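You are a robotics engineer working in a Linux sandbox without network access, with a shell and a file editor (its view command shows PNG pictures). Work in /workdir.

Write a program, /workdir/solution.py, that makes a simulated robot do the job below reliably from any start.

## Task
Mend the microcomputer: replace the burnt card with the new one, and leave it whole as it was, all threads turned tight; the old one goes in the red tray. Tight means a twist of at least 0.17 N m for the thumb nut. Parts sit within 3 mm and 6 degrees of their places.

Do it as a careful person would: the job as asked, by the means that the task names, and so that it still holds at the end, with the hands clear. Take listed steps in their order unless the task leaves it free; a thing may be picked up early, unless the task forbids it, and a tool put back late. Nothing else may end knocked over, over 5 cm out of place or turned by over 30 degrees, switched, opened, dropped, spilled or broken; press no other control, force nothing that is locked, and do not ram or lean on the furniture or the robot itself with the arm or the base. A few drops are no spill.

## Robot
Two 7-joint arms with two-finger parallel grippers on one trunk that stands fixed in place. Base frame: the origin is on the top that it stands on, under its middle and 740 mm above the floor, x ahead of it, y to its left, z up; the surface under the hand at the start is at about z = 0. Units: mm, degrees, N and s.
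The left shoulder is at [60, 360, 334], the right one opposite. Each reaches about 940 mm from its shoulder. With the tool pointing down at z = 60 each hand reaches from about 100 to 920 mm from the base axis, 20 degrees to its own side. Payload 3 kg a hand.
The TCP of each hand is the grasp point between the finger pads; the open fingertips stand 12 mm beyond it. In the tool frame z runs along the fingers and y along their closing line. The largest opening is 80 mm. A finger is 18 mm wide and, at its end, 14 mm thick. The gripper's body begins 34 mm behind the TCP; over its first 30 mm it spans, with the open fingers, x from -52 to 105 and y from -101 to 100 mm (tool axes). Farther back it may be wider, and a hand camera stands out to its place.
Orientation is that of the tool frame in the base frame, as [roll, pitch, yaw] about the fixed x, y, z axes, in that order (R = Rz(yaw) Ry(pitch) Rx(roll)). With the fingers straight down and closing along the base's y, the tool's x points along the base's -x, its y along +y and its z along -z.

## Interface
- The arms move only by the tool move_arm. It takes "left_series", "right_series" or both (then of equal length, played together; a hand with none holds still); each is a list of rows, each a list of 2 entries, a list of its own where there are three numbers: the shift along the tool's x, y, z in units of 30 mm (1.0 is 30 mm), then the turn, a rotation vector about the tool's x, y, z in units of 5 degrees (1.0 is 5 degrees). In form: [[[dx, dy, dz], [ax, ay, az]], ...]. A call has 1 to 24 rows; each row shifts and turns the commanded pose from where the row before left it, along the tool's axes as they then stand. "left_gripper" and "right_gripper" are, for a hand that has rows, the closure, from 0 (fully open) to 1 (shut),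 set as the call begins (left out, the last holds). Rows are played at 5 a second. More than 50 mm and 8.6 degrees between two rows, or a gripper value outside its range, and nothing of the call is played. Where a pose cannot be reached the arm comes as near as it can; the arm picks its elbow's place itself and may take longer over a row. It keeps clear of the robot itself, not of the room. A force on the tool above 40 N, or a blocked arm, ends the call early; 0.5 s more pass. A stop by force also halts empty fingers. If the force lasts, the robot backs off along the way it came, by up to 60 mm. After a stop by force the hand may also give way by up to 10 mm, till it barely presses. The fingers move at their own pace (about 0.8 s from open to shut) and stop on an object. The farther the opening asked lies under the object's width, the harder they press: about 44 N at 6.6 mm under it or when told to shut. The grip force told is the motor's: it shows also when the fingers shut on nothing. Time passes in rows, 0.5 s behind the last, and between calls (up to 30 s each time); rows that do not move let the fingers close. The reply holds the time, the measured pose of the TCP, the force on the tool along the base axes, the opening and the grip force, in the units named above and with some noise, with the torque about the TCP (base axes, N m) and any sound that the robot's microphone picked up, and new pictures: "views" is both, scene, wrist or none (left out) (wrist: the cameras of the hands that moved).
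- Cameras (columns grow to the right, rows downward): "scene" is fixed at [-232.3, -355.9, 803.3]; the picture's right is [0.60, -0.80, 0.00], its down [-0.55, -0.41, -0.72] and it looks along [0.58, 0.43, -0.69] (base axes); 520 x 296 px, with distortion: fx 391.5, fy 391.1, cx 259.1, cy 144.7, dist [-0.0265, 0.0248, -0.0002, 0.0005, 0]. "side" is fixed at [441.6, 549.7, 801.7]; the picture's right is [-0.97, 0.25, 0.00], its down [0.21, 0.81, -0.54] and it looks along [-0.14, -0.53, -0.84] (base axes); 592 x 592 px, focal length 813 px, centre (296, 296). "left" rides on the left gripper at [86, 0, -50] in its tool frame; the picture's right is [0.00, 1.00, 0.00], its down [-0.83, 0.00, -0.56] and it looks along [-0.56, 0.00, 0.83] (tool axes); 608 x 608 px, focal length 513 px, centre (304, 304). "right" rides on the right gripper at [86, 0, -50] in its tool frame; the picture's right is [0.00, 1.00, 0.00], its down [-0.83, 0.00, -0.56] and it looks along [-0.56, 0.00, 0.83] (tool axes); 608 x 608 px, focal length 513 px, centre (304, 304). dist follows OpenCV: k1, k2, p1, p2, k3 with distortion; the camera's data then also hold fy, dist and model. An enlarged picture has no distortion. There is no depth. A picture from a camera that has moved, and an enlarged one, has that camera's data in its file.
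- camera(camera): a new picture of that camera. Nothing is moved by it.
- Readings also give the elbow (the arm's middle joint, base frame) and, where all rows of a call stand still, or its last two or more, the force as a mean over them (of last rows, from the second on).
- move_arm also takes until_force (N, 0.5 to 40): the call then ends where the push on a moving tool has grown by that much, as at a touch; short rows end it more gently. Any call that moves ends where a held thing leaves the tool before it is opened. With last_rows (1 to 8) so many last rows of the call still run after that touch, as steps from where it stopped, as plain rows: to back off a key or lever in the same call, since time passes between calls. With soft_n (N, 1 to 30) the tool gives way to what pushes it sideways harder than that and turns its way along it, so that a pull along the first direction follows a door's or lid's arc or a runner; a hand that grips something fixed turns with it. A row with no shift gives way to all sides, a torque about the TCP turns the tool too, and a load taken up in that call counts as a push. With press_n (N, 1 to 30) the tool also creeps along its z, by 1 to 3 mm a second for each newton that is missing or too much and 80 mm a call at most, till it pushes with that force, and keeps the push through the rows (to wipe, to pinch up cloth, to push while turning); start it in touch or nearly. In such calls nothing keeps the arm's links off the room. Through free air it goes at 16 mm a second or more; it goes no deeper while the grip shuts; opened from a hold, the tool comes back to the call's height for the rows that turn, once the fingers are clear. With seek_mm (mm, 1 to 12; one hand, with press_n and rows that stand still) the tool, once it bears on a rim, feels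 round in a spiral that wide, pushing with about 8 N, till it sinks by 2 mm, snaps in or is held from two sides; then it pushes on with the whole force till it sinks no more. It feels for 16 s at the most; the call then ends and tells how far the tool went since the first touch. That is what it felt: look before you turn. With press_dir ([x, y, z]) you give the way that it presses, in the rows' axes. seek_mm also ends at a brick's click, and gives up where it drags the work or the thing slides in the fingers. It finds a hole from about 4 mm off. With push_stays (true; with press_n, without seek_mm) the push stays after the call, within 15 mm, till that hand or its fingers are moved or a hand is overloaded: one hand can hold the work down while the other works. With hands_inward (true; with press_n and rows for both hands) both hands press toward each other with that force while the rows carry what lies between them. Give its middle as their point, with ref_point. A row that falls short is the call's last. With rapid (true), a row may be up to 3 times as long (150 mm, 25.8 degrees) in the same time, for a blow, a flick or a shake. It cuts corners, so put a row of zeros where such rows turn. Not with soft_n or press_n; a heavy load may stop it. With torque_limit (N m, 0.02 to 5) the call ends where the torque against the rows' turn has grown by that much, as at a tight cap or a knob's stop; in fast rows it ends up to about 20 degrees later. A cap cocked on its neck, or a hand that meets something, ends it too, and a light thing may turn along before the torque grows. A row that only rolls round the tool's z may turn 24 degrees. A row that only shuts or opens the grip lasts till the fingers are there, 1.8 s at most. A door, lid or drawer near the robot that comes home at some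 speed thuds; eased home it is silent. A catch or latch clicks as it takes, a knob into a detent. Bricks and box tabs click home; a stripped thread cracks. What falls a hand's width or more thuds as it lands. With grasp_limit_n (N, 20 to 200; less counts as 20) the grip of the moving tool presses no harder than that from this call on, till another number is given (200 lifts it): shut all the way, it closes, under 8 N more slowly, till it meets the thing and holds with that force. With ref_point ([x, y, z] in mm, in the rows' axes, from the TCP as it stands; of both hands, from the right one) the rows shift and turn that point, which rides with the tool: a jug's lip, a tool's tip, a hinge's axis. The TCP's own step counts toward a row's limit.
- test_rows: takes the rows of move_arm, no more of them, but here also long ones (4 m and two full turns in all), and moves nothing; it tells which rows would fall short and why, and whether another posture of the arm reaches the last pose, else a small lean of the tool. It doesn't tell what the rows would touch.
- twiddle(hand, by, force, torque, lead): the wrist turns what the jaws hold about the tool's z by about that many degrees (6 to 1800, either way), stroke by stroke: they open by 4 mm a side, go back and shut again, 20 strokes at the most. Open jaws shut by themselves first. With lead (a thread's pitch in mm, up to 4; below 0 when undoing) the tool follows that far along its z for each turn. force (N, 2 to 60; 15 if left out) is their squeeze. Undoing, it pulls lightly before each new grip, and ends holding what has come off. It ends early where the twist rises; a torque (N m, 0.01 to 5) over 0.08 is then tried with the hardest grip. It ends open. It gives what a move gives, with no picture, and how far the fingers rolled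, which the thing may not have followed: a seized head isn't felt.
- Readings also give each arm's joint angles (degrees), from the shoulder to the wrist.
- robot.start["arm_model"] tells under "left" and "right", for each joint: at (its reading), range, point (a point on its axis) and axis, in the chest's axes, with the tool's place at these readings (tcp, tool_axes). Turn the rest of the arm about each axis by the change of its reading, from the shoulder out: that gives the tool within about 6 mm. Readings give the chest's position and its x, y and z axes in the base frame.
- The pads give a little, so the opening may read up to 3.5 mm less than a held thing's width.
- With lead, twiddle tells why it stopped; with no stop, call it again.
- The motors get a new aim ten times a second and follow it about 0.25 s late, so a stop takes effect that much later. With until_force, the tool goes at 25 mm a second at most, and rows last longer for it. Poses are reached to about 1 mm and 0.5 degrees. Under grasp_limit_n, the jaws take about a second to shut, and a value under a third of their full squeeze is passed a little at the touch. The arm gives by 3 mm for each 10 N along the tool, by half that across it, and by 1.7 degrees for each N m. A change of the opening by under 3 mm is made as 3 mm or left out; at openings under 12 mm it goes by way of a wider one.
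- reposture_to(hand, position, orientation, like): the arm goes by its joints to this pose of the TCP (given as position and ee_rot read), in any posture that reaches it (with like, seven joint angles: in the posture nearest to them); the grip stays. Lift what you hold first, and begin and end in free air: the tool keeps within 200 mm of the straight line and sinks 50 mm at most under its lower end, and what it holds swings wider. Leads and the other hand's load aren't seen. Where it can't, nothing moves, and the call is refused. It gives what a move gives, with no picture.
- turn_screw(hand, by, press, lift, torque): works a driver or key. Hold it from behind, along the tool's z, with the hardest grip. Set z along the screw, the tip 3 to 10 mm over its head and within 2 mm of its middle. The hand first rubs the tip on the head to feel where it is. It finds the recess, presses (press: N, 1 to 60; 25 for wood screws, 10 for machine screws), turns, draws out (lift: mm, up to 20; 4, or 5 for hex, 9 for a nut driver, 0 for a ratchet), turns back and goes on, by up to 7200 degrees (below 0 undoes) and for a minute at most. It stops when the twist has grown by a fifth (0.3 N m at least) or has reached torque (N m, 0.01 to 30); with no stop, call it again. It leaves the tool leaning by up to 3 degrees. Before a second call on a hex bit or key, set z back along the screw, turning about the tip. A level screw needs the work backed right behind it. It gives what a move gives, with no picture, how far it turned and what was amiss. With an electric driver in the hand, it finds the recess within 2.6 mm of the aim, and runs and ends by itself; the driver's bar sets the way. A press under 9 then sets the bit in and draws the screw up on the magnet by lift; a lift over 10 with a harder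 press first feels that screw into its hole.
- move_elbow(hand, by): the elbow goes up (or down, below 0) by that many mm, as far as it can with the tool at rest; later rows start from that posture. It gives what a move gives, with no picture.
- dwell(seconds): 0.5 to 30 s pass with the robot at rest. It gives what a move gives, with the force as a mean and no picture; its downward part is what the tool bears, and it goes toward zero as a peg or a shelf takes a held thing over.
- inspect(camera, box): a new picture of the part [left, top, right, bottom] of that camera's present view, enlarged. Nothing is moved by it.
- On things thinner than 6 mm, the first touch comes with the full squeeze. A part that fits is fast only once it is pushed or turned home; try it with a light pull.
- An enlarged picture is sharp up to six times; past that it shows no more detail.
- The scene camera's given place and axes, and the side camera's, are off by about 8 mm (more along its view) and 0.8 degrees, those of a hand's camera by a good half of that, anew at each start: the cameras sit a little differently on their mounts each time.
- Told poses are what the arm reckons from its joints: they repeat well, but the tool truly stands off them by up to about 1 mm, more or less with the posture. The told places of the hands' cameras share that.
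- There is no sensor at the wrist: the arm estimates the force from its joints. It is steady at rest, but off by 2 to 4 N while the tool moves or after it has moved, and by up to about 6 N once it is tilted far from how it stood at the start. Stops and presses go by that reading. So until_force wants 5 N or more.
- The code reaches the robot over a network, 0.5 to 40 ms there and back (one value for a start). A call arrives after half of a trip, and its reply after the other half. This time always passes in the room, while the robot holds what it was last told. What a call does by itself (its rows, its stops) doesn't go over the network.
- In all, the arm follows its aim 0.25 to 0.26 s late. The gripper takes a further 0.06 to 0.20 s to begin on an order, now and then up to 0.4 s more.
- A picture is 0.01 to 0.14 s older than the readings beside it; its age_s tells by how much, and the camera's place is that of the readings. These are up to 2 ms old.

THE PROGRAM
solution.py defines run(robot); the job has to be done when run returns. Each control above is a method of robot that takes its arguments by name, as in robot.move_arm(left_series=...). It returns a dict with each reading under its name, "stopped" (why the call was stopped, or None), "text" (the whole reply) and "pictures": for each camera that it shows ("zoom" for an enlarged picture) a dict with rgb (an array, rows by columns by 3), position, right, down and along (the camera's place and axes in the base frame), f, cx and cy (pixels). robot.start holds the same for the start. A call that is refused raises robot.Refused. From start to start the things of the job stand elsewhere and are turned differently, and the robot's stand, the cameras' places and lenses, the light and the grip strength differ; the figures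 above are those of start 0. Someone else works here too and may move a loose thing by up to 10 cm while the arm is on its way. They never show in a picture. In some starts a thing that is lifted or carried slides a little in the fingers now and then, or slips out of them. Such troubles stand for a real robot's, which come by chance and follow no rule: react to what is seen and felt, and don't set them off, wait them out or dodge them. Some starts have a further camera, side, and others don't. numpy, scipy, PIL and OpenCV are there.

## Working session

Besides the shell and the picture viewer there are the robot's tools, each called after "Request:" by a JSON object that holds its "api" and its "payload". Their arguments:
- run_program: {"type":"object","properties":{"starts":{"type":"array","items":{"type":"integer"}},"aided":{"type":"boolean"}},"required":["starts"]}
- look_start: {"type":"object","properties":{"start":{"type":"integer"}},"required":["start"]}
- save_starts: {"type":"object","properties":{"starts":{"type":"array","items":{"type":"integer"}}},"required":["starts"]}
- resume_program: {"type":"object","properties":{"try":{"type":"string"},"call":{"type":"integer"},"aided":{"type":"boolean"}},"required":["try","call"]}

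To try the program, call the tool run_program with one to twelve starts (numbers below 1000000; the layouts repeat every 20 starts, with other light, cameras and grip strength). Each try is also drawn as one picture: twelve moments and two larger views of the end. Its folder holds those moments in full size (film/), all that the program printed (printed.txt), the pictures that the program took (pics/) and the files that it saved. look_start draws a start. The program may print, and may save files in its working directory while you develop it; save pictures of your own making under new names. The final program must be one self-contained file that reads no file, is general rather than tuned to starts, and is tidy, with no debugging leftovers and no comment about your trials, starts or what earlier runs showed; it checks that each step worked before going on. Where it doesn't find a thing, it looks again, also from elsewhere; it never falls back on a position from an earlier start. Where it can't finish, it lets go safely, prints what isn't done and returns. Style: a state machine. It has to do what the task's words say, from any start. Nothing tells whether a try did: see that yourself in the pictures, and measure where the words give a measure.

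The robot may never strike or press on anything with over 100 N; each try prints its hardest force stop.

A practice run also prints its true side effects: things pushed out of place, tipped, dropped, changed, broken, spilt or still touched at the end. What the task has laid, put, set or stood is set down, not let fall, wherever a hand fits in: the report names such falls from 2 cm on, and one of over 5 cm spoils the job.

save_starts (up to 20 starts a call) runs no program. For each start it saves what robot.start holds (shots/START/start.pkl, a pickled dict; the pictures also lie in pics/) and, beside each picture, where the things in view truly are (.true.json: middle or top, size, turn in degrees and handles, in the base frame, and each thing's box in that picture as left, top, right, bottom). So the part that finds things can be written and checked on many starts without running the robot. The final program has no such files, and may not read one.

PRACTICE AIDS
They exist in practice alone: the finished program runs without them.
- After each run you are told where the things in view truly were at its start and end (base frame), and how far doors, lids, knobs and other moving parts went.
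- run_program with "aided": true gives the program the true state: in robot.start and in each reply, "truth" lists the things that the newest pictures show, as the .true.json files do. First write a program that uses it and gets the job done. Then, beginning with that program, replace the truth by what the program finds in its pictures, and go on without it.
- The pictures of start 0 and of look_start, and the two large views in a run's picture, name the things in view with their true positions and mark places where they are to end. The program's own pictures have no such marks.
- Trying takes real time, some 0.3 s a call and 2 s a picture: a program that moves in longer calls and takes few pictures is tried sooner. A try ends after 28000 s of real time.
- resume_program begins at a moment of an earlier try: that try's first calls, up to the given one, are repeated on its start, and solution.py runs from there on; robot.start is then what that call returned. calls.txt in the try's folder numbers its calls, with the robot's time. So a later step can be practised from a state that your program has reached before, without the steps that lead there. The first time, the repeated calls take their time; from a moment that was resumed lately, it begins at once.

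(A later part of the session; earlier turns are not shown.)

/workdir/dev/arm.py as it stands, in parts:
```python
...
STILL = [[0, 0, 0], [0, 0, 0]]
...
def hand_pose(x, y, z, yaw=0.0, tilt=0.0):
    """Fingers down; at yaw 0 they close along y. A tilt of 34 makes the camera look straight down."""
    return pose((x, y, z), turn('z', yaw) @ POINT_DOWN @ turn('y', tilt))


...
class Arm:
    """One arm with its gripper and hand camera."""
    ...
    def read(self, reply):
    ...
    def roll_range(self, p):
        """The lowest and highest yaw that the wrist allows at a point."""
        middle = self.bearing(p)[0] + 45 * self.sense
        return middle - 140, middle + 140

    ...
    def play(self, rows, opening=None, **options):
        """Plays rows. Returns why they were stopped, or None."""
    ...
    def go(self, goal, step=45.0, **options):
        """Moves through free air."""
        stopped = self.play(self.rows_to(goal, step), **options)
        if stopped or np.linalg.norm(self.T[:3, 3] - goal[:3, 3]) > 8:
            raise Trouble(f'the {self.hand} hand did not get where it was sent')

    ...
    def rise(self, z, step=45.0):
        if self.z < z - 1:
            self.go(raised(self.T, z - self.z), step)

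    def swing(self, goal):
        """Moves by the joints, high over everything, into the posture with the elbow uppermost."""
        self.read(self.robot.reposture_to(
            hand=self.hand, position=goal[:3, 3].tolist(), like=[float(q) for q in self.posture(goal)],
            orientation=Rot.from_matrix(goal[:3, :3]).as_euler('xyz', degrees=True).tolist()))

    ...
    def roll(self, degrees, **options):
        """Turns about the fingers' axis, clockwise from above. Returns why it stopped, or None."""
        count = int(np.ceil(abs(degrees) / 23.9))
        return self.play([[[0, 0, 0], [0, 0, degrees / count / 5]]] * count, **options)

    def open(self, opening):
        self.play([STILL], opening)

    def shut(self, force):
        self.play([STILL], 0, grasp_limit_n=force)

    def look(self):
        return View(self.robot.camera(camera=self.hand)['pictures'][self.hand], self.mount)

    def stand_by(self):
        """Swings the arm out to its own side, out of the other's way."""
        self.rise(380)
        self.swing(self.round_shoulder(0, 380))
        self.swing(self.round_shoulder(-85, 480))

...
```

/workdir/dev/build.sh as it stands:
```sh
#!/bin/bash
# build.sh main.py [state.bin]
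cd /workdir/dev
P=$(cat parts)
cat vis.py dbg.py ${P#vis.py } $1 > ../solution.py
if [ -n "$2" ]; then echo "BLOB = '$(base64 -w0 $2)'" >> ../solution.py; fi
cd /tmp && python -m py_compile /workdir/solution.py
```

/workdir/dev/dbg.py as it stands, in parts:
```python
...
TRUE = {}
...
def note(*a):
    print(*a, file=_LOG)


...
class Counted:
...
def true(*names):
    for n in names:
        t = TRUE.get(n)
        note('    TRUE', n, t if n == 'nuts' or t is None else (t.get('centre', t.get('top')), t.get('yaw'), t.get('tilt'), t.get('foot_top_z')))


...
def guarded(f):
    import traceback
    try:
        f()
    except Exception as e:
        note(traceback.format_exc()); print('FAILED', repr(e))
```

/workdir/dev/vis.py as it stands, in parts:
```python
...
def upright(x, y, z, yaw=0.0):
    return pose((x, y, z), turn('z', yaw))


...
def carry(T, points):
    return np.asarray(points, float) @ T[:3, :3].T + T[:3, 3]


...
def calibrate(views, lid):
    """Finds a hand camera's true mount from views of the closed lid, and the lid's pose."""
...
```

```bash
cd /workdir; cut -c1-260 runs/011_start20/log.txt | grep -v picture | sed -e 's/<rest<guarded//' -e 's/ q\[[^]]*\]//'
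```

```text
  #0 t281.7 L __init__<__init__ p[279.8 4.3 114.3] y-89.9 F[1.1, 0.0, -2.0] T[0.13, -0.07, -0.05] w35.0 g41 taken
  #0 t281.7 R __init__<__init__ p[101.8 -838.3 400.2] y-85.1 F[1.0, 0.9, 0.8] T[-0.28, 0.14, -0.26] w40.3 g0 taken
  #199 t284.1 L go p[279.8 3.4 195.7] y-89.9 F[0.4, 0.1, -0.3] T[0.07, -0.12, -0.07] w35.0 g42 
    TRUE burnt card ([280.0, 3.0, 160.0], -90.0, 0, [124.0, 195.0])
  #201 t285.8 L go p[261.3 -174.2 239.5] y-89.9 F[0.3, -0.5, -0.5] T[-0.01, -0.16, -0.11] w35.0 g41 
every row is in reach
  #204 t289.9 L go p[281.9 -207.0 159.3] y-5.0 F[1.0, -0.9, -2.1] T[0.24, 0.1, -0.48] w35.0 g41 
  #205 t291.8 L go p[282.9 -207.1 56.0] y-5.0 F[-0.2, -0.1, -1.7] T[0.08, 0.2, -0.29] w35.0 g41 
  #207 t294.7 L feel p[282.3 -207.0 47.7] y-5.1 F[1.2, -0.7, -0.9] T[0.15, 0.07, -0.38] w35.0 g41 stopped in row 12 (left hand): the force on the tool changed by as much as was asked; the commanded pose now lies on th
    TRUE burnt card ([254.0, -205.0, 26.0], -5.0, 52, [1.0, 51.0])
  #209 t295.6 L open p[282.3 -207.0 47.6] y-5.1 F[1.1, -0.7, -0.8] T[0.14, 0.06, -0.37] w50.0 g0 
    TRUE burnt card ([253.0, -205.0, 9.0], 178.0, 90, [4.0, 13.0])
    TRUE red tray ([261.0, -205.0, 13.0], -80.0, 0, [0.0, 26.0])
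  #211 t297.3 L go p[281.7 -206.9 157.6] y-5.1 F[0.3, -1.2, -2.3] T[-0.01, 0.2, -0.3] w50.0 g0 
    TRUE burnt card ([253.0, -205.0, 9.0], 178.0, 90, [4.0, 13.0])
    TRUE red tray ([261.0, -205.0, 13.0], -80.0, 0, [0.0, 26.0])
  #213 t301.3 L go p[261.3 -144.9 220.5] y-90.2 F[0.8, 0.7, -1.4] T[-0.14, -0.05, -0.08] w50.0 g0 
  #215 t302.6 L go<rise<stand_by<use p[261.3 -143.9 379.9] y-90.1 F[1.4, 0.4, -1.9] T[-0.02, 0.05, -0.15] w50.0 g0 
  #216 t304.6 L swing<stand_by<use<rest p[439.7 360.0 399.6] y-0.0 F[-0.6, 0.2, 0.3] T[0.01, -0.17, 0.0] w50.0 g0 
  #217 t307.7 L swing<stand_by<use<rest p[101.2 838.4 400.1] y84.8 F[-0.3, -0.2, 0.1] T[0.1, -0.2, 0.03] w50.0 g0 
  #218 t310.8 R swing<step_in<use<rest p[440.0 -359.6 399.7] y0.0 F[0.0, -0.1, 1.8] T[0.06, 0.13, -0.01] w40.3 g0 
  #219 t313.2 R swing<fly p[279.3 4.6 329.6] y89.9 F[1.1, 0.6, 2.1] T[-0.16, 0.19, -0.08] w40.3 g0 
  #220 t314.3 R go<fly p[279.7 3.9 220.5] y89.9 F[-0.4, 1.4, 1.5] T[-0.29, 0.2, 0.14] w52.2 g0 
  #222 t315.2 R go p[279.6 4.9 160.1] y90.4 F[0.9, 0.5, 1.0] T[-0.22, 0.22, -0.19] w52.2 g0 
  #224 t316.5 R roll p[279.9 4.7 160.2] y-0.3 F[1.3, 0.2, 0.3] T[-0.17, 0.25, -0.19] w52.2 g0 
  #226 t317.9 R roll p[279.4 5.3 160.1] y90.9 F[0.5, -0.4, 1.8] T[-0.04, 0.09, -0.31] w52.2 g0 
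  #227 t319.2 R go p[277.5 154.2 169.2] y96.3 F[0.1, 1.1, 1.6] T[-0.24, 0.15, -0.03] w52.2 g0 
  #229 t320.1 R go p[276.3 155.9 110.1] y96.8 F[-1.2, 0.3, 1.8] T[-0.12, -0.06, 0.1] w52.2 g0 
  #231 t321.2 R go p[275.6 154.6 84.5] y97.3 F[0.5, -0.2, 2.8] T[-0.12, 0.13, -0.04] w52.2 g0 
  #232 t323.4 R feel p[276.2 155.6 76.6] y96.8 F[-0.8, 0.9, 2.5] T[-0.21, 0.04, -0.12] w52.2 g0 stopped in row 8 (right hand): the force on the tool changed by as much as was asked; the commanded pose now lies on the
  #233 t324.1 R go p[276.0 154.8 77.5] y96.8 F[0.0, 1.2, -0.1] T[-0.26, 0.08, -0.11] w52.2 g0 
  #234 t325.1 R shut p[276.1 154.9 77.5] y96.8 F[-0.3, 1.0, -0.2] T[-0.26, 0.04, -0.11] w35.0 g41 
    TRUE new card ([276.0, 155.0, 41.0], -83.0, 1, [6.0, 76.0])
  #236 t326.6 R go p[275.7 154.1 127.2] y96.8 F[0.3, 0.5, 1.1] T[-0.04, 0.08, -0.11] w35.0 g41 
    TRUE new card ([276.0, 154.0, 91.0], -83.0, 1, [55.0, 126.0])
  #238 t327.5 R go p[275.5 154.6 202.7] y96.8 F[0.9, 0.5, -0.8] T[-0.18, 0.31, -0.33] w35.0 g41 
  #239 t328.8 R go p[279.9 3.4 199.8] y90.2 F[0.9, 2.0, -1.0] T[-0.32, 0.29, -0.09] w35.0 g41 
    TRUE new card ([280.0, 4.0, 164.0], -89.0, 1, [128.0, 199.0])
  #241 t330.2 R go p[280.5 5.0 150.0] y90.2 F[0.7, 2.0, 0.2] T[-0.49, 0.14, -0.07] w35.0 g41 
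    TRUE new card ([281.0, 5.0, 113.0], -89.0, 1, [78.0, 149.0])
SAVED b 242
  #243 t332.5 R feel p[280.3 4.8 136.6] y90.2 F[1.2, -0.2, 3.3] T[-0.28, 0.45, -0.03] w35.0 g41 stopped in row 9 (right hand): the force on the tool changed by as much as was asked; the commanded pose now lies on the r
    TRUE new card ([281.0, 5.0, 100.0], -89.0, 1, [65.0, 136.0])
  #245 t333.9 R rest<guarded p[280.2 4.8 136.4] y90.2 F[0.1, -1.5, 7.9] T[-0.34, 0.37, -0.07] w35.0 g42 
    TRUE new card ([280.0, 5.0, 100.0], -89.0, 1, [64.0, 135.0])
  #247 t335.2 R rest<guarded p[280.0 4.8 136.2] y90.2 F[-0.6, -2.3, 10.3] T[-0.37, 0.34, -0.04] w35.0 g41 
    TRUE new card ([280.0, 5.0, 100.0], -89.0, 1, [64.0, 135.0])
  #249 t336.5 R rest<guarded p[279.8 4.7 130.6] y90.2 F[0.3, -1.7, 0.8] T[-0.1, 0.18, -0.05] w35.0 g41 
    TRUE new card ([280.0, 4.0, 94.0], -90.0, 1, [59.0, 129.0])
  #251 t337.9 R rest<guarded p[279.7 4.7 129.0] y90.1 F[-1.3, -2.1, 4.2] T[-0.29, 0.34, -0.03] w35.0 g42 
    TRUE new card ([280.0, 4.0, 93.0], -90.0, 1, [57.0, 128.0])
  #253 t339.2 R rest<guarded p[280.0 4.7 126.6] y90.2 F[1.4, 0.0, 2.2] T[-0.29, 0.24, -0.08] w35.0 g41 
    TRUE new card ([280.0, 4.0, 90.0], -90.0, 1, [55.0, 126.0])
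  #255 t340.5 R rest<guarded p[279.7 4.5 125.0] y90.2 F[0.1, -0.4, 2.9] T[-0.3, 0.22, -0.07] w35.0 g41 
    TRUE new card ([280.0, 4.0, 89.0], -90.0, 1, [53.0, 124.0])
  #257 t341.8 R rest<guarded p[279.8 4.9 122.8] y90.1 F[-1.6, -1.3, 3.2] T[-0.23, 0.21, -0.04] w35.0 g41 
    TRUE new card ([280.0, 4.0, 86.0], -90.0, 1, [51.0, 121.0])
  #259 t343.2 R rest<guarded p[279.8 4.7 121.3] y90.2 F[-0.1, -0.8, 2.6] T[-0.17, 0.14, -0.05] w35.0 g41 
    TRUE new card ([280.0, 4.0, 85.0], -90.0, 1, [50.0, 120.0])
  #261 t344.1 R open p[279.8 4.5 120.4] y90.2 F[-0.6, -0.2, 2.1] T[-0.1, 0.0, -0.03] w52.0 g0 
  #262 t345.4 R go p[279.4 4.7 180.5] y90.2 F[0.4, 0.9, 1.4] T[-0.36, -0.06, -0.33] w52.0 g0 
    TRUE new card ([280.0, 4.0, 67.0], -90.0, 0, [32.0, 102.0])
    TRUE card cage ([280.0, -10.0, 58.0], -90.0, 0, [0.0, 117.0])
  #264 t346.9 R go<rise<stand_by<use p[279.6 4.7 380.5] y90.2 F[0.4, 3.2, 0.6] T[-0.39, 0.09, -0.12] w52.0 g0 
  #265 t349.2 R swing<stand_by<use<rest p[439.3 -360.3 400.1] y0.0 F[1.1, -0.1, 0.7] T[-0.06, 0.26, -0.13] w52.0 g0 
  #266 t352.5 R swing<stand_by<use<rest p[101.5 -838.0 399.8] y-85.1 F[1.0, -0.9, 1.6] T[0.02, 0.21, 0.01] w52.0 g0 
  #267 t355.6 L swing<step_in<use<rest p[440.0 359.8 400.4] y-0.2 F[0.2, 0.8, -0.3] T[-0.08, -0.02, 0.09] w50.0 g0 
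  #268 t358.8 L swing<fly p[83.5 -139.9 329.4] y-74.8 F[0.7, 1.3, -0.4] T[0.01, -0.07, -0.11] w50.0 g0 
  #269 t360.3 L go<fly p[84.2 -140.2 137.4] y-75.2 F[-0.1, 0.8, 0.5] T[0.0, -0.05, -0.08] w34.0 g0 
    TRUE cage lid ([84.0, -141.0, 13.0], -75.0, 0, [0.0, 25.0])
  #271 t362.0 L go p[84.4 -140.4 47.3] y-75.1 F[0.5, -0.4, -0.7] T[-0.07, 0.03, -0.09] w34.0 g0 
  #273 t363.4 L go p[84.1 -140.0 16.7] y-75.1 F[0.1, 0.7, 1.4] T[-0.08, -0.05, -0.03] w34.0 g0 
  #274 t364.5 L shut p[84.2 -139.9 16.7] y-75.1 F[0.5, 0.1, 1.2] T[-0.01, -0.05, -0.08] w13.8 g41 
crossing 157.0 [279.64 -9.62 150.00 | 180.00 0.00 90.09]
  #275 t366.2 L go<rise<move<rest p[83.8 -139.7 157.4] y-75.0 F[0.6, 0.5, -2.1] T[-0.05, -0.09, -0.03] w13.8 g40 
  #276 t368.7 L go<move p[279.6 -9.6 157.9] y-89.7 F[-0.1, -0.1, -0.7] T[-0.01, -0.11, 0.0] w13.8 g42 
  #277 t369.4 L go<move p[279.8 -9.5 149.8] y-89.7 F[0.3, -1.0, -0.7] T[0.1, 0.1, 0.16] w13.8 g41 
    TRUE cage lid ([280.0, -11.0, 145.0], -90.0, 1, [132.0, 159.0])
  #279 t370.5 L go p[279.4 -10.1 136.5] y-90.2 F[0.4, 0.1, -1.5] T[0.07, 0.07, 0.14] w13.8 g41 
  #281 t374.1 L feel p[279.9 -10.0 119.3] y-90.2 F[-0.4, -1.1, -0.1] T[0.03, -0.11, -0.09] w13.8 g40 stopped in row 15 (left hand): the force on the tool changed by as much as was asked; the commanded pose now lies o
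    TRUE cage lid ([280.0, -11.0, 115.0], -90.0, 0, [103.0, 128.0])
  #283 t375.0 L open p[279.9 -10.0 119.2] y-90.2 F[-0.2, -1.3, 0.4] T[0.07, -0.08, -0.09] w33.8 g0 
  #284 t376.3 L go p[279.1 -10.1 169.7] y-89.9 F[0.7, -0.4, -1.7] T[0.12, 0.01, -0.17] w33.8 g0 
lid [279.77 -10.54 105.00 | 0.00 0.00 -0.18] 0.93
    TRUE cage lid ([280.0, -11.0, 115.0], -90.0, 0, [103.0, 128.0])
    TRUE nuts [([156.0, 65.0, 9.0], 96.0, 0), ([156.0, -80.0, 9.0], -90.0, 0)]
crossing 152.0 [156.00 -80.00 95.00 | 180.00 0.00 180.00]
  #286 t379.1 L go<move p[155.6 -80.6 151.6] y-0.1 F[0.9, -0.3, -0.5] T[0.27, 0.07, -0.16] w39.8 g0 
  #287 t380.0 L go<move p[155.9 -79.6 95.5] y0.2 F[1.0, -0.6, 1.1] T[0.24, 0.18, -0.02] w39.8 g0 
  #289 t380.9 L go p[156.1 -80.3 40.0] y-0.1 F[1.0, 0.7, 0.5] T[0.0, 0.1, -0.06] w39.8 g0 
  #291 t382.0 L go p[156.4 -79.1 14.8] y-0.1 F[-0.1, 0.7, 0.7] T[-0.05, -0.14, 0.13] w39.8 g0 
  #292 t383.9 L shut p[156.7 -79.2 14.9] y-0.1 F[-0.1, 0.4, 0.5] T[-0.05, -0.13, 0.14] w22.8 g25 
crossing 156.0 [279.54 -82.54 150.00 | -180.00 0.00 90.00]
  #294 t385.6 L go<rise<move<rest p[156.1 -79.5 155.9] y-0.1 F[-1.1, -0.4, -0.1] T[-0.03, -0.14, -0.12] w22.8 g25 
  #295 t388.5 L go<move p[279.7 -83.0 156.4] y-90.0 F[0.4, -0.1, -0.2] T[0.15, 0.01, -0.08] w22.8 g25 
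  #296 t389.2 L go<move p[279.8 -81.7 149.9] y-89.9 F[0.9, -0.4, 1.3] T[0.23, 0.09, 0.04] w22.8 g25 
  #298 t391.3 L roll p[280.0 -82.5 150.0] y31.4 F[1.2, 0.5, 0.1] T[0.01, 0.05, -0.24] w22.8 g25 
  #299 t392.8 L go p[279.4 -82.7 134.0] y31.4 F[-0.6, -0.4, -0.3] T[0.04, -0.23, -0.02] w22.8 g24 
    TRUE nuts [([156.0, 65.0, 9.0], 96.0, 0), ([279.0, -83.0, 128.0], -59.0, 0)]
SAVED c 300
  #301 t395.1 L feel p[280.0 -82.2 128.8] y31.5 F[2.0, 0.9, -0.9] T[-0.12, 0.03, 0.0] w22.8 g25 stopped in row 9 (left hand): the force on the tool changed by as much as was asked; the commanded pose now lies on the
    TRUE nuts [([156.0, 65.0, 9.0], 96.0, 0), ([280.0, -83.0, 123.0], -59.0, 0)]
  #303 t399.5 L roll p[279.1 -81.8 125.5] y-248.8 F[0.0, 3.8, 5.7] T[0.1, -0.07, -0.14] w22.8 g24 
    TRUE nuts [([156.0, 65.0, 9.0], 96.0, 0), ([279.0, -82.0, 119.0], 21.0, 0)]
    TRUE cage lid ([279.0, -11.0, 115.0], -90.0, 0, [103.0, 128.0])
  #305 t400.7 L feel p[279.1 -81.7 125.5] y-248.7 F[2.1, -0.7, 1.6] T[0.06, -0.03, -0.14] w22.8 g25 stopped in row 3 (left hand): the force on the tool changed by as much as was asked; the commanded pose now lies 
  #306 t401.6 L open p[279.1 -81.8 125.5] y-248.7 F[1.9, -1.1, 1.5] T[0.08, -0.03, -0.14] w31.8 g0 
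  #307 t404.5 L roll p[279.7 -82.0 125.5] y32.0 F[-0.3, 0.5, 0.0] T[-0.1, -0.12, 0.09] w31.8 g0 
  #308 t405.2 L go p[279.5 -82.0 125.6] y31.1 F[-0.3, 0.5, -0.5] T[-0.15, -0.13, 0.03] w31.8 g0 
  #309 t406.1 L shut p[278.7 -82.5 125.5] y30.6 F[0.3, 0.2, -0.4] T[-0.04, -0.03, 0.01] w23.5 g41 
  #310 t409.1 L roll p[278.8 -83.5 124.7] y-249.4 F[-0.7, -1.7, -0.6] T[0.15, -0.1, -0.02] w23.3 g41 
    TRUE nuts [([156.0, 65.0, 9.0], 96.0, 0), ([278.0, -83.0, 119.0], 103.0, 0)]
    TRUE cage lid ([279.0, -11.0, 115.0], -91.0, 0, [103.0, 128.0])
  #312 t410.0 L open p[279.0 -82.7 124.7] y-249.4 F[0.8, 0.2, 0.1] T[0.1, -0.11, 0.08] w32.3 g0 
  #313 t412.9 L roll p[279.3 -82.7 124.8] y31.3 F[-0.9, 0.5, -0.4] T[-0.19, -0.13, -0.04] w32.3 g0 
  #314 t413.6 L go p[279.1 -82.8 124.7] y30.8 F[-0.7, 0.6, 0.8] T[-0.17, -0.16, -0.02] w32.3 g0 
  #315 t414.5 L shut p[278.7 -82.4 124.5] y30.8 F[-1.3, 2.3, 0.6] T[-0.09, -0.03, 0.0] w24.1 g41 
  #316 t417.4 L roll p[278.6 -82.2 124.0] y-249.4 F[-1.0, 2.7, -0.5] T[0.07, 0.03, -0.03] w24.0 g42 
    TRUE nuts [([156.0, 65.0, 9.0], 96.0, 0), ([279.0, -83.0, 118.0], -177.0, 0)]
    TRUE cage lid ([279.0, -12.0, 115.0], -90.0, 0, [103.0, 128.0])
  #318 t418.9 L open p[279.3 -83.1 124.5] y-248.9 F[-0.1, 0.1, -0.9] T[0.07, -0.15, -0.1] w32.0 g0 
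  #319 t421.9 L roll p[279.2 -82.6 123.9] y31.3 F[0.1, -0.9, 1.3] T[0.05, -0.12, 0.03] w32.0 g0 
  #320 t422.6 L go p[279.3 -82.8 124.1] y31.2 F[0.3, -0.1, 1.1] T[0.03, -0.06, 0.01] w32.0 g0 
  #321 t423.6 L shut p[279.2 -82.8 124.1] y31.1 F[0.2, -0.1, 1.1] T[0.04, -0.06, 0.01] w24.0 g41 
  #322 t426.5 L roll p[279.3 -82.9 123.4] y-249.2 F[-2.9, 0.1, -0.3] T[-0.14, -0.09, 0.09] w24.0 g41 
    TRUE nuts [([156.0, 65.0, 9.0], 96.0, 0), ([279.0, -83.0, 117.0], -98.0, 0)]
    TRUE cage lid ([279.0, -12.0, 115.0], -90.0, 0, [103.0, 128.0])
  #324 t427.4 L open p[280.0 -81.9 124.3] y-249.2 F[-0.4, 0.3, -0.4] T[-0.07, -0.16, 0.08] w32.0 g0 
  #325 t430.3 L roll p[279.8 -82.4 123.8] y31.6 F[-1.7, -0.5, 0.5] T[0.05, -0.35, 0.08] w32.0 g0 
  #326 t431.0 L go p[279.9 -82.4 123.8] y30.8 F[-1.3, -0.4, 0.0] T[0.05, -0.33, 0.05] w32.0 g0 
  #327 t432.3 L shut p[279.9 -82.4 123.7] y30.8 F[-1.2, -0.7, 0.0] T[0.07, -0.35, 0.07] w23.1 g42 
  #328 t435.3 L roll p[278.8 -82.5 122.9] y-249.2 F[-2.2, 3.9, 1.8] T[-0.05, -0.09, -0.09] w22.7 g41 
    TRUE nuts [([156.0, 65.0, 9.0], 96.0, 0), ([279.0, -83.0, 116.0], -22.0, 0)]
    TRUE cage lid ([279.0, -12.0, 115.0], -90.0, 0, [103.0, 128.0])
  #330 t437.1 L open p[278.8 -82.5 122.9] y-249.3 F[1.1, 0.3, -0.2] T[-0.02, -0.07, -0.1] w32.6 g0 
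  #331 t440.0 L roll p[279.9 -82.9 123.1] y31.3 F[0.7, -0.9, -1.0] T[0.02, -0.12, -0.14] w32.6 g0 
  #332 t440.7 L go p[279.4 -81.9 122.7] y31.0 F[0.6, -0.7, 0.1] T[0.06, -0.21, -0.06] w32.6 g0 
  #333 t441.6 L shut p[279.6 -82.4 122.9] y31.0 F[1.4, -2.4, -0.6] T[0.01, -0.15, -0.11] w23.2 g41 
  #334 t446.9 L roll p[278.2 -82.8 122.1] y-221.1 F[-0.6, -1.5, -1.6] T[0.15, -0.15, 0.0] w22.6 g41 stopped in row 12 (left hand): the torque grew by the amount asked; the commanded pose is now the measured one
    TRUE nuts [([156.0, 65.0, 9.0], 96.0, 0), ([278.0, -83.0, 115.0], 93.0, 0)]
    TRUE cage lid ([278.0, -12.0, 115.0], -90.0, 0, [103.0, 128.0])
  #336 t447.8 L open p[278.3 -82.7 122.0] y-221.2 F[0.7, 0.0, -1.8] T[0.03, -0.08, -0.01] w32.6 g0 
```

```bash
cd /workdir/runs/011_start20; ls pics | grep png | tr '\n' ' '; grep -n "stopped" log.txt | cut -c150-600
```

```text
234_left.png 236_left.png 238_left.png 242_left.png 244_left.png 246_left.png 249_left.png 251_left.png 259_right.png 261_right.png 263_right.png 266_right.png 268_right.png 273_right.png 275_right.png 278_right.png 281_right.png 283_right.png 285_right.png 287_right.png 289_right.png 291_right.png 293_right.png 295_right.png 297_right.png 299_right.png 302_right.png 310_left.png 312_left.png 319_left.png 321_left.png 323_left.png 326_left.png 329_left.png 331_left.png 334_left.png 339_left.png 342_left.png 344_left.png 346_left.png 354_left.png 360_left.png 366_left.png 373_left.png 379_left.png ed in row 12 (left hand): the force on the tool changed by as much as was asked; the commanded pose now lies on the row's line, as far along as the tool got
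d in row 8 (right hand): the force on the tool changed by as much as was asked; the commanded pose now lies on the row's line, as far along as the tool got
in row 9 (right hand): the force on the tool changed by as much as was asked; the commanded pose now lies on the row's line, as far along as the tool got
stopped in row 15 (left hand): the force on the tool changed by as much as was asked; the commanded pose now lies on the row's line, as far along as the tool got
ped in row 9 (left hand): the force on the tool changed by as much as was asked; the commanded pose now lies on the row's line, as far along as the tool got
] stopped in row 3 (left hand): the force on the tool changed by as much as was asked; the commanded pose now lies on the row's line, as far along as the tool got
 stopped in row 12 (left hand): the torque grew by the amount asked; the commanded pose is now the measured one
```

```bash
cd /workdir/dev; cat > e9.py <<'E'


class Job:
    def __init__(self, robot):
        self.robot = robot
        self.left, self.right = Arm(robot, 'left'), Arm(robot, 'right')

    def all(self):
        A, R = self.left, self.right
        key = int(TRUE['new card']['centre'][0])
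        t = TRUE['cage lid']; self.cage = upright(*t['centre'][:2], 105)
        A.rise(400); R.stand_by()
        x, y = self.cage[:2, 3]
        A.swing(hand_pose(x, y, 330, -90)); A.go(hand_pose(x, y, 220, -90))
        views = [A.look()]
        for by in (90, -180):
            A.roll(by * A.sense); views.append(A.look())
        A.roll(90 * A.sense)
        A.mount, self.cage = calibrate(views, self.cage)
        x, y, _ = carry(self.cage, (0, -72, 0))
        lo, hi = A.roll_range((x, y))
        A.go(hand_pose(x, y, 165, -90), opening=34)
        A.roll(-90 - lo)
        A.go(hand_pose(x, y, 135, lo))
        A.go(hand_pose(x, y, 120, lo), 8); A.look(); true('nuts')
        A.shut(30)
        def steps(by, n, every=2):
            for k in range(n):
                A.play([[[0, 0, 0], [0, 0, by / 5]], STILL, STILL])
                if k % every == every - 1: A.look(); true('nuts', 'cage lid')
        steps(-1.5, 8)
        A.roll(-200); A.look(); true('nuts')
        mode = {276: 1, 89: 2, 241: 3, 178: 4, 180: 5}[key]
        note('MODE', mode)
        if mode in (1, 2):
            A.shut(200 if mode == 1 else 20)
            A.roll(-60); A.open(32); A.shut(200 if mode == 1 else 20)
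            A.roll(100); A.open(32); A.roll(-100); A.shut(200 if mode == 1 else 20)
            A.roll(130)
            steps(4, 30, 3)
            A.open(32); A.look(); true('nuts', 'cage lid'); A.shut(200)
            steps(-2, 12, 3)
        if mode in (3, 4):
            A.open(32); A.roll(100)
            for k in range(3):
                A.read(self.robot.twiddle(hand='left', by=720, force=15, torque=0.25 if mode == 3 else 0.45, lead=1.0)); note(A.reply['text']); A.look(); true('nuts', 'cage lid')
            A.shut(200); steps(-2, 12, 3)
        if mode == 5:
            A.open(32); A.roll(-60); A.shut(30)
            for k in range(3):
                A.roll(90, torque_limit=0.4); note(A.reply['text']); A.play([STILL] * 3); A.look(); true('nuts', 'cage lid')
            A.open(32); A.roll(-100); A.shut(30)
            for k in range(3):
                A.play([[[0, 0, 0], [0, 0, 0.4]]] * 15, torque_limit=0.4); A.play([STILL] * 3); A.look(); true('nuts', 'cage lid')
            A.open(32); A.shut(200); steps(-2, 12, 3)
        A.open(34); A.rise(200)


def run(robot):
    guarded(Job(Counted(robot)).all)
E
./build.sh e9.py
```

```text
(no output)
```

Request:
{"api": "run_program", "payload": {"starts": [20,21,22,3,4], "aided": true}}

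```text
start 20: the program ran to its end; ended at 15 s after 12 calls; force stops 0; side effects: none; picture: runs/012_start20/film.png
truly, at the start (base frame, mm): cage lid middle [280.0, -10.0, 115.0], turned -90.0 degrees; processor card middle [280.0, 32.0, 66.0], turned -90.0 degrees; new card middle [276.0, 155.0, 41.0], turned -83.0 degrees; program card middle [280.0, -24.0, 66.0], turned -90.0 degrees; serial card middle [280.0, -52.0, 66.0], turned -90.0 degrees; thumb nut middle [280.0, 62.0, 114.0], turned -90.0 degrees; thumb nut middle [280.0, -82.0, 114.0], turned -90.0 degrees; burnt card middle [280.0, 4.0, 66.0], turned -90.0 degrees; leaflet middle [511.0, 106.0, 133.0], turned -103.0 degrees; leaflet middle [640.0, -520.0, 133.0], turned -90.0 degrees; white rig board middle [423.0, -360.0, 11.0], turned -88.0 degrees
truly, at the end (base frame, mm): cage lid middle [280.0, -10.0, 115.0], turned -90.0 degrees; processor card middle [280.0, 32.0, 66.0], turned -90.0 degrees; new card middle [276.0, 155.0, 41.0], turned -83.0 degrees; program card middle [280.0, -24.0, 66.0], turned -90.0 degrees; serial card middle [280.0, -52.0, 66.0], turned -90.0 degrees; thumb nut middle [280.0, 62.0, 114.0], turned -90.0 degrees; thumb nut middle [280.0, -82.0, 114.0], turned -90.0 degrees; burnt card middle [280.0, 4.0, 66.0], turned -90.0 degrees; red tray top [261.0, -205.0, 4.0], turned 100.0 degrees; card cage middle [280.0, -10.0, 58.0], turned -90.0 degrees; card stand middle [276.0, 155.0, 22.0], turned -83.0 degrees; leaflet middle [511.0, 106.0, 133.0], turned -103.0 degrees; red tray middle [261.0, -205.0, 13.0], turned -80.0 degrees; nylon spacer middle [261.0, -307.0, 8.0], turned -90.0 degrees; nylon spacer middle [257.0, -350.0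, 8.0], turned -90.0 degrees; red rig board middle [333.0, -360.0, 11.0], turned -93.0 degrees
FAILED TypeError('cannot unpack non-iterable NoneType object')

start 21: the program ran to its end; ended at 100 s after 102 calls; force stops 0; side effects: none; picture: runs/012_start21/film.png
truly, at the start (base frame, mm): cage lid middle [180.0, 40.0, 115.0], turned -90.0 degrees; new card middle [89.0, 186.0, 41.0], turned -96.0 degrees; serial card middle [180.0, -2.0, 66.0], turned -90.0 degrees; thumb nut middle [180.0, 112.0, 114.0], turned -90.0 degrees; thumb nut middle [180.0, -32.0, 114.0], turned -90.0 degrees; red tray top [114.0, -157.0, 4.0], turned 69.0 degrees; leaflet middle [444.0, 163.0, 133.0], turned -86.0 degrees; white rig board middle [323.0, -310.0, 11.0], turned -88.0 degrees
truly, at the end (base frame, mm): cage lid middle [180.0, 40.0, 115.0], turned -90.0 degrees; new card middle [89.0, 186.0, 41.0], turned -96.0 degrees; program card middle [180.0, 26.0, 66.0], turned -90.0 degrees; serial card middle [180.0, -2.0, 66.0], turned -90.0 degrees; thumb nut middle [180.0, 112.0, 114.0], turned -90.0 degrees; thumb nut middle [181.0, -32.0, 114.0], turned -122.0 degrees; burnt card middle [180.0, 54.0, 66.0], turned -90.0 degrees; red tray top [114.0, -157.0, 4.0], turned 69.0 degrees; card cage middle [180.0, 40.0, 58.0], turned -90.0 degrees; red tray middle [114.0, -157.0, 13.0], turned -111.0 degrees; nylon spacer middle [161.0, -257.0, 8.0], turned -90.0 degrees; card stand middle [89.0, 186.0, 22.0], turned -96.0 degrees; nylon spacer middle [157.0, -300.0, 8.0], turned -90.0 degrees; red rig board middle [233.0, -310.0, 11.0], turned -93.0 degrees; leaflet middle [444.0, 163.0, 133.0], turned -86.0 degrees; white rig board middle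 [323.0, -310.0, 11.0], turned -88.0 degrees

start 22: the program ran to its end; ended at 104 s after 59 calls; force stops 0; side effects: none; picture: runs/012_start22/film.png
truly, at the start (base frame, mm): cage lid middle [280.0, 90.0, 115.0], turned -90.0 degrees; processor card middle [280.0, 132.0, 66.0], turned -90.0 degrees; new card middle [241.0, 236.0, 41.0], turned -92.0 degrees; program card middle [280.0, 76.0, 66.0], turned -90.0 degrees; serial card middle [280.0, 48.0, 66.0], turned -90.0 degrees; thumb nut middle [280.0, 162.0, 114.0], turned -90.0 degrees; thumb nut middle [280.0, 18.0, 114.0], turned -90.0 degrees; burnt card middle [280.0, 104.0, 66.0], turned -90.0 degrees; red tray top [213.0, -75.0, 4.0], turned 79.0 degrees; leaflet middle [616.0, 37.0, 133.0], turned -100.0 degrees; white rig board middle [423.0, -260.0, 11.0], turned -88.0 degrees; red rig board middle [333.0, -260.0, 11.0], turned -93.0 degrees; card cage middle [280.0, 90.0, 58.0], turned -90.0 degrees; card stand middle [241.0, 237.0, 22.0], turned -92.0 degrees; leaflet middle [640.0, -420.0, 133.0], turned -90.0 degrees; nylon spacer middle [261.0, -207.0, 8.0], turned -90.0 degrees
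truly, at the end (base frame, mm): cage lid middle [280.0, 90.0, 115.0], turned -90.0 degrees; processor card middle [280.0, 132.0, 66.0], turned -90.0 degrees; new card middle [241.0, 236.0, 41.0], turned -92.0 degrees; program card middle [280.0, 76.0, 66.0], turned -90.0 degrees; serial card middle [280.0, 48.0, 66.0], turned -90.0 degrees; thumb nut middle [280.0, 162.0, 114.0], turned -90.0 degrees; thumb nut middle [280.0, 18.0, 114.0], turned -94.0 degrees; burnt card middle [280.0, 104.0, 66.0], turned -90.0 degrees; red tray top [213.0, -75.0, 4.0], turned 79.0 degrees; card cage middle [280.0, 90.0, 58.0], turned -90.0 degrees; red tray middle [213.0, -75.0, 13.0], turned -101.0 degrees; card stand middle [241.0, 237.0, 22.0], turned -92.0 degrees; nylon spacer middle [261.0, -207.0, 8.0], turned -90.0 degrees; nylon spacer middle [257.0, -250.0, 8.0], turned -90.0 degrees; red rig board middle [333.0, -260.0, 11.0], turned -93.0 degrees; leaflet middle [616.0, 37.0, 133.0], turned -100.0 degrees
truly, parts that move: white kit box left front ear turns from 90 (shut) to 0 (open) degrees: -0 at the start, -0 to -0 on the way, -0 at the end; white kit box left side turns from 90 (shut) to 0 (open) degrees: 0 at the start, 0 to 0 on the way, 0 at the end

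start 3: the program ran to its end; ended at 15 s after 12 calls; force stops 0; side effects: none; picture: runs/012_start3/film.png
truly, at the start (base frame, mm): cage lid middle [230.0, -10.0, 115.0], turned -90.0 degrees; processor card middle [230.0, 32.0, 66.0], turned -90.0 degrees; new card middle [178.0, 128.0, 41.0], turned -95.0 degrees; program card middle [230.0, -24.0, 66.0], turned -90.0 degrees; serial card middle [230.0, -52.0, 66.0], turned -90.0 degrees; thumb nut middle [230.0, 62.0, 114.0], turned -90.0 degrees; thumb nut middle [230.0, -82.0, 114.0], turned -90.0 degrees; burnt card middle [230.0, 4.0, 66.0], turned -90.0 degrees; red tray top [195.0, -215.0, 4.0], turned 98.0 degrees; leaflet middle [570.0, 14.0, 133.0], turned -84.0 degrees; leaflet middle [590.0, -520.0, 133.0], turned -90.0 degrees; white rig board middle [373.0, -360.0, 11.0], turned -88.0 degrees; red rig board middle [283.0, -360.0, 11.0], turned -93.0 degrees; nylon spacer middle [211.0, -307.0, 8.0], turned -90.0 degrees; rig base middle [305.0, -520.0, 48.0], turned -90.0 degrees; nylon spacer middle [207.0, -350.0, 8.0], turned -90.0 degrees
truly, at the end (base frame, mm): cage lid middle [230.0, -10.0, 115.0], turned -90.0 degrees; processor card middle [230.0, 32.0, 66.0], turned -90.0 degrees; new card middle [178.0, 128.0, 41.0], turned -95.0 degrees; program card middle [230.0, -24.0, 66.0], turned -90.0 degrees; serial card middle [230.0, -52.0, 66.0], turned -90.0 degrees; thumb nut middle [230.0, 62.0, 114.0], turned -90.0 degrees; thumb nut middle [230.0, -82.0, 114.0], turned -90.0 degrees; burnt card middle [230.0, 4.0, 66.0], turned -90.0 degrees; red tray top [195.0, -215.0, 4.0], turned 98.0 degrees; card cage middle [230.0, -10.0, 58.0], turned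 -90.0 degrees; card stand middle [178.0, 129.0, 22.0], turned -95.0 degrees; red tray middle [195.0, -215.0, 13.0], turned -82.0 degrees; leaflet middle [570.0, 14.0, 133.0], turned -84.0 degrees; nylon spacer middle [211.0, -307.0, 8.0], turned -90.0 degrees; nylon spacer middle [207.0, -350.0, 8.0], turned -90.0 degrees; red rig board middle [283.0, -360.0, 11.0], turned -93.0 degrees
FAILED TypeError('cannot unpack non-iterable NoneType object')

start 4: the program ran to its end; ended at 76 s after 76 calls; force stops 0; side effects: none; picture: runs/012_start4/film.png
truly, at the start (base frame, mm): cage lid middle [280.0, -10.0, 115.0], turned -90.0 degrees; processor card middle [280.0, 32.0, 66.0], turned -90.0 degrees; new card middle [180.0, 170.0, 41.0], turned -76.0 degrees; program card middle [280.0, -24.0, 66.0], turned -90.0 degrees; serial card middle [280.0, -52.0, 66.0], turned -90.0 degrees; thumb nut middle [280.0, 62.0, 114.0], turned -90.0 degrees; thumb nut middle [280.0, -82.0, 114.0], turned -90.0 degrees; burnt card middle [280.0, 4.0, 66.0], turned -90.0 degrees; red tray top [230.0, -189.0, 4.0], turned 70.0 degrees; leaflet middle [525.0, 114.0, 133.0], turned -106.0 degrees; white rig board middle [423.0, -360.0, 11.0], turned -88.0 degrees; card cage middle [280.0, -10.0, 58.0], turned -90.0 degrees; red tray middle [230.0, -189.0, 13.0], turned -110.0 degrees; leaflet middle [640.0, -520.0, 133.0], turned -90.0 degrees; nylon spacer middle [257.0, -436.0, 8.0], turned -90.0 degrees; rig base middle [355.0, -520.0, 48.0], turned -90.0 degrees
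truly, at the end (base frame, mm): cage lid middle [280.0, -10.0, 115.0], turned -90.0 degrees; processor card middle [280.0, 32.0, 66.0], turned -90.0 degrees; new card middle [180.0, 170.0, 41.0], turned -76.0 degrees; program card middle [279.0, -24.0, 66.0], turned -90.0 degrees; serial card middle [279.0, -52.0, 66.0], turned -90.0 degrees; thumb nut middle [280.0, 62.0, 114.0], turned -90.0 degrees; thumb nut middle [279.0, -82.0, 114.0], turned -109.0 degrees; burnt card middle [280.0, 4.0, 66.0], turned -90.0 degrees; red tray top [230.0, -189.0, 4.0], turned 70.0 degrees; card cage middle [280.0, -10.0, 58.0], turned -90.0 degrees; red tray middle [230.0, -189.0, 13.0], turned -110.0 degrees; leaflet middle [525.0, 114.0, 133.0], turned -106.0 degrees; nylon spacer middle [257.0, -350.0, 8.0], turned -90.0 degrees; card stand middle [180.0, 170.0, 22.0], turned -76.0 degrees; red rig board middle [333.0, -360.0, 11.0], turned -93.0 degrees; white rig board middle [423.0, -360.0, 11.0], turned -88.0 degrees
```

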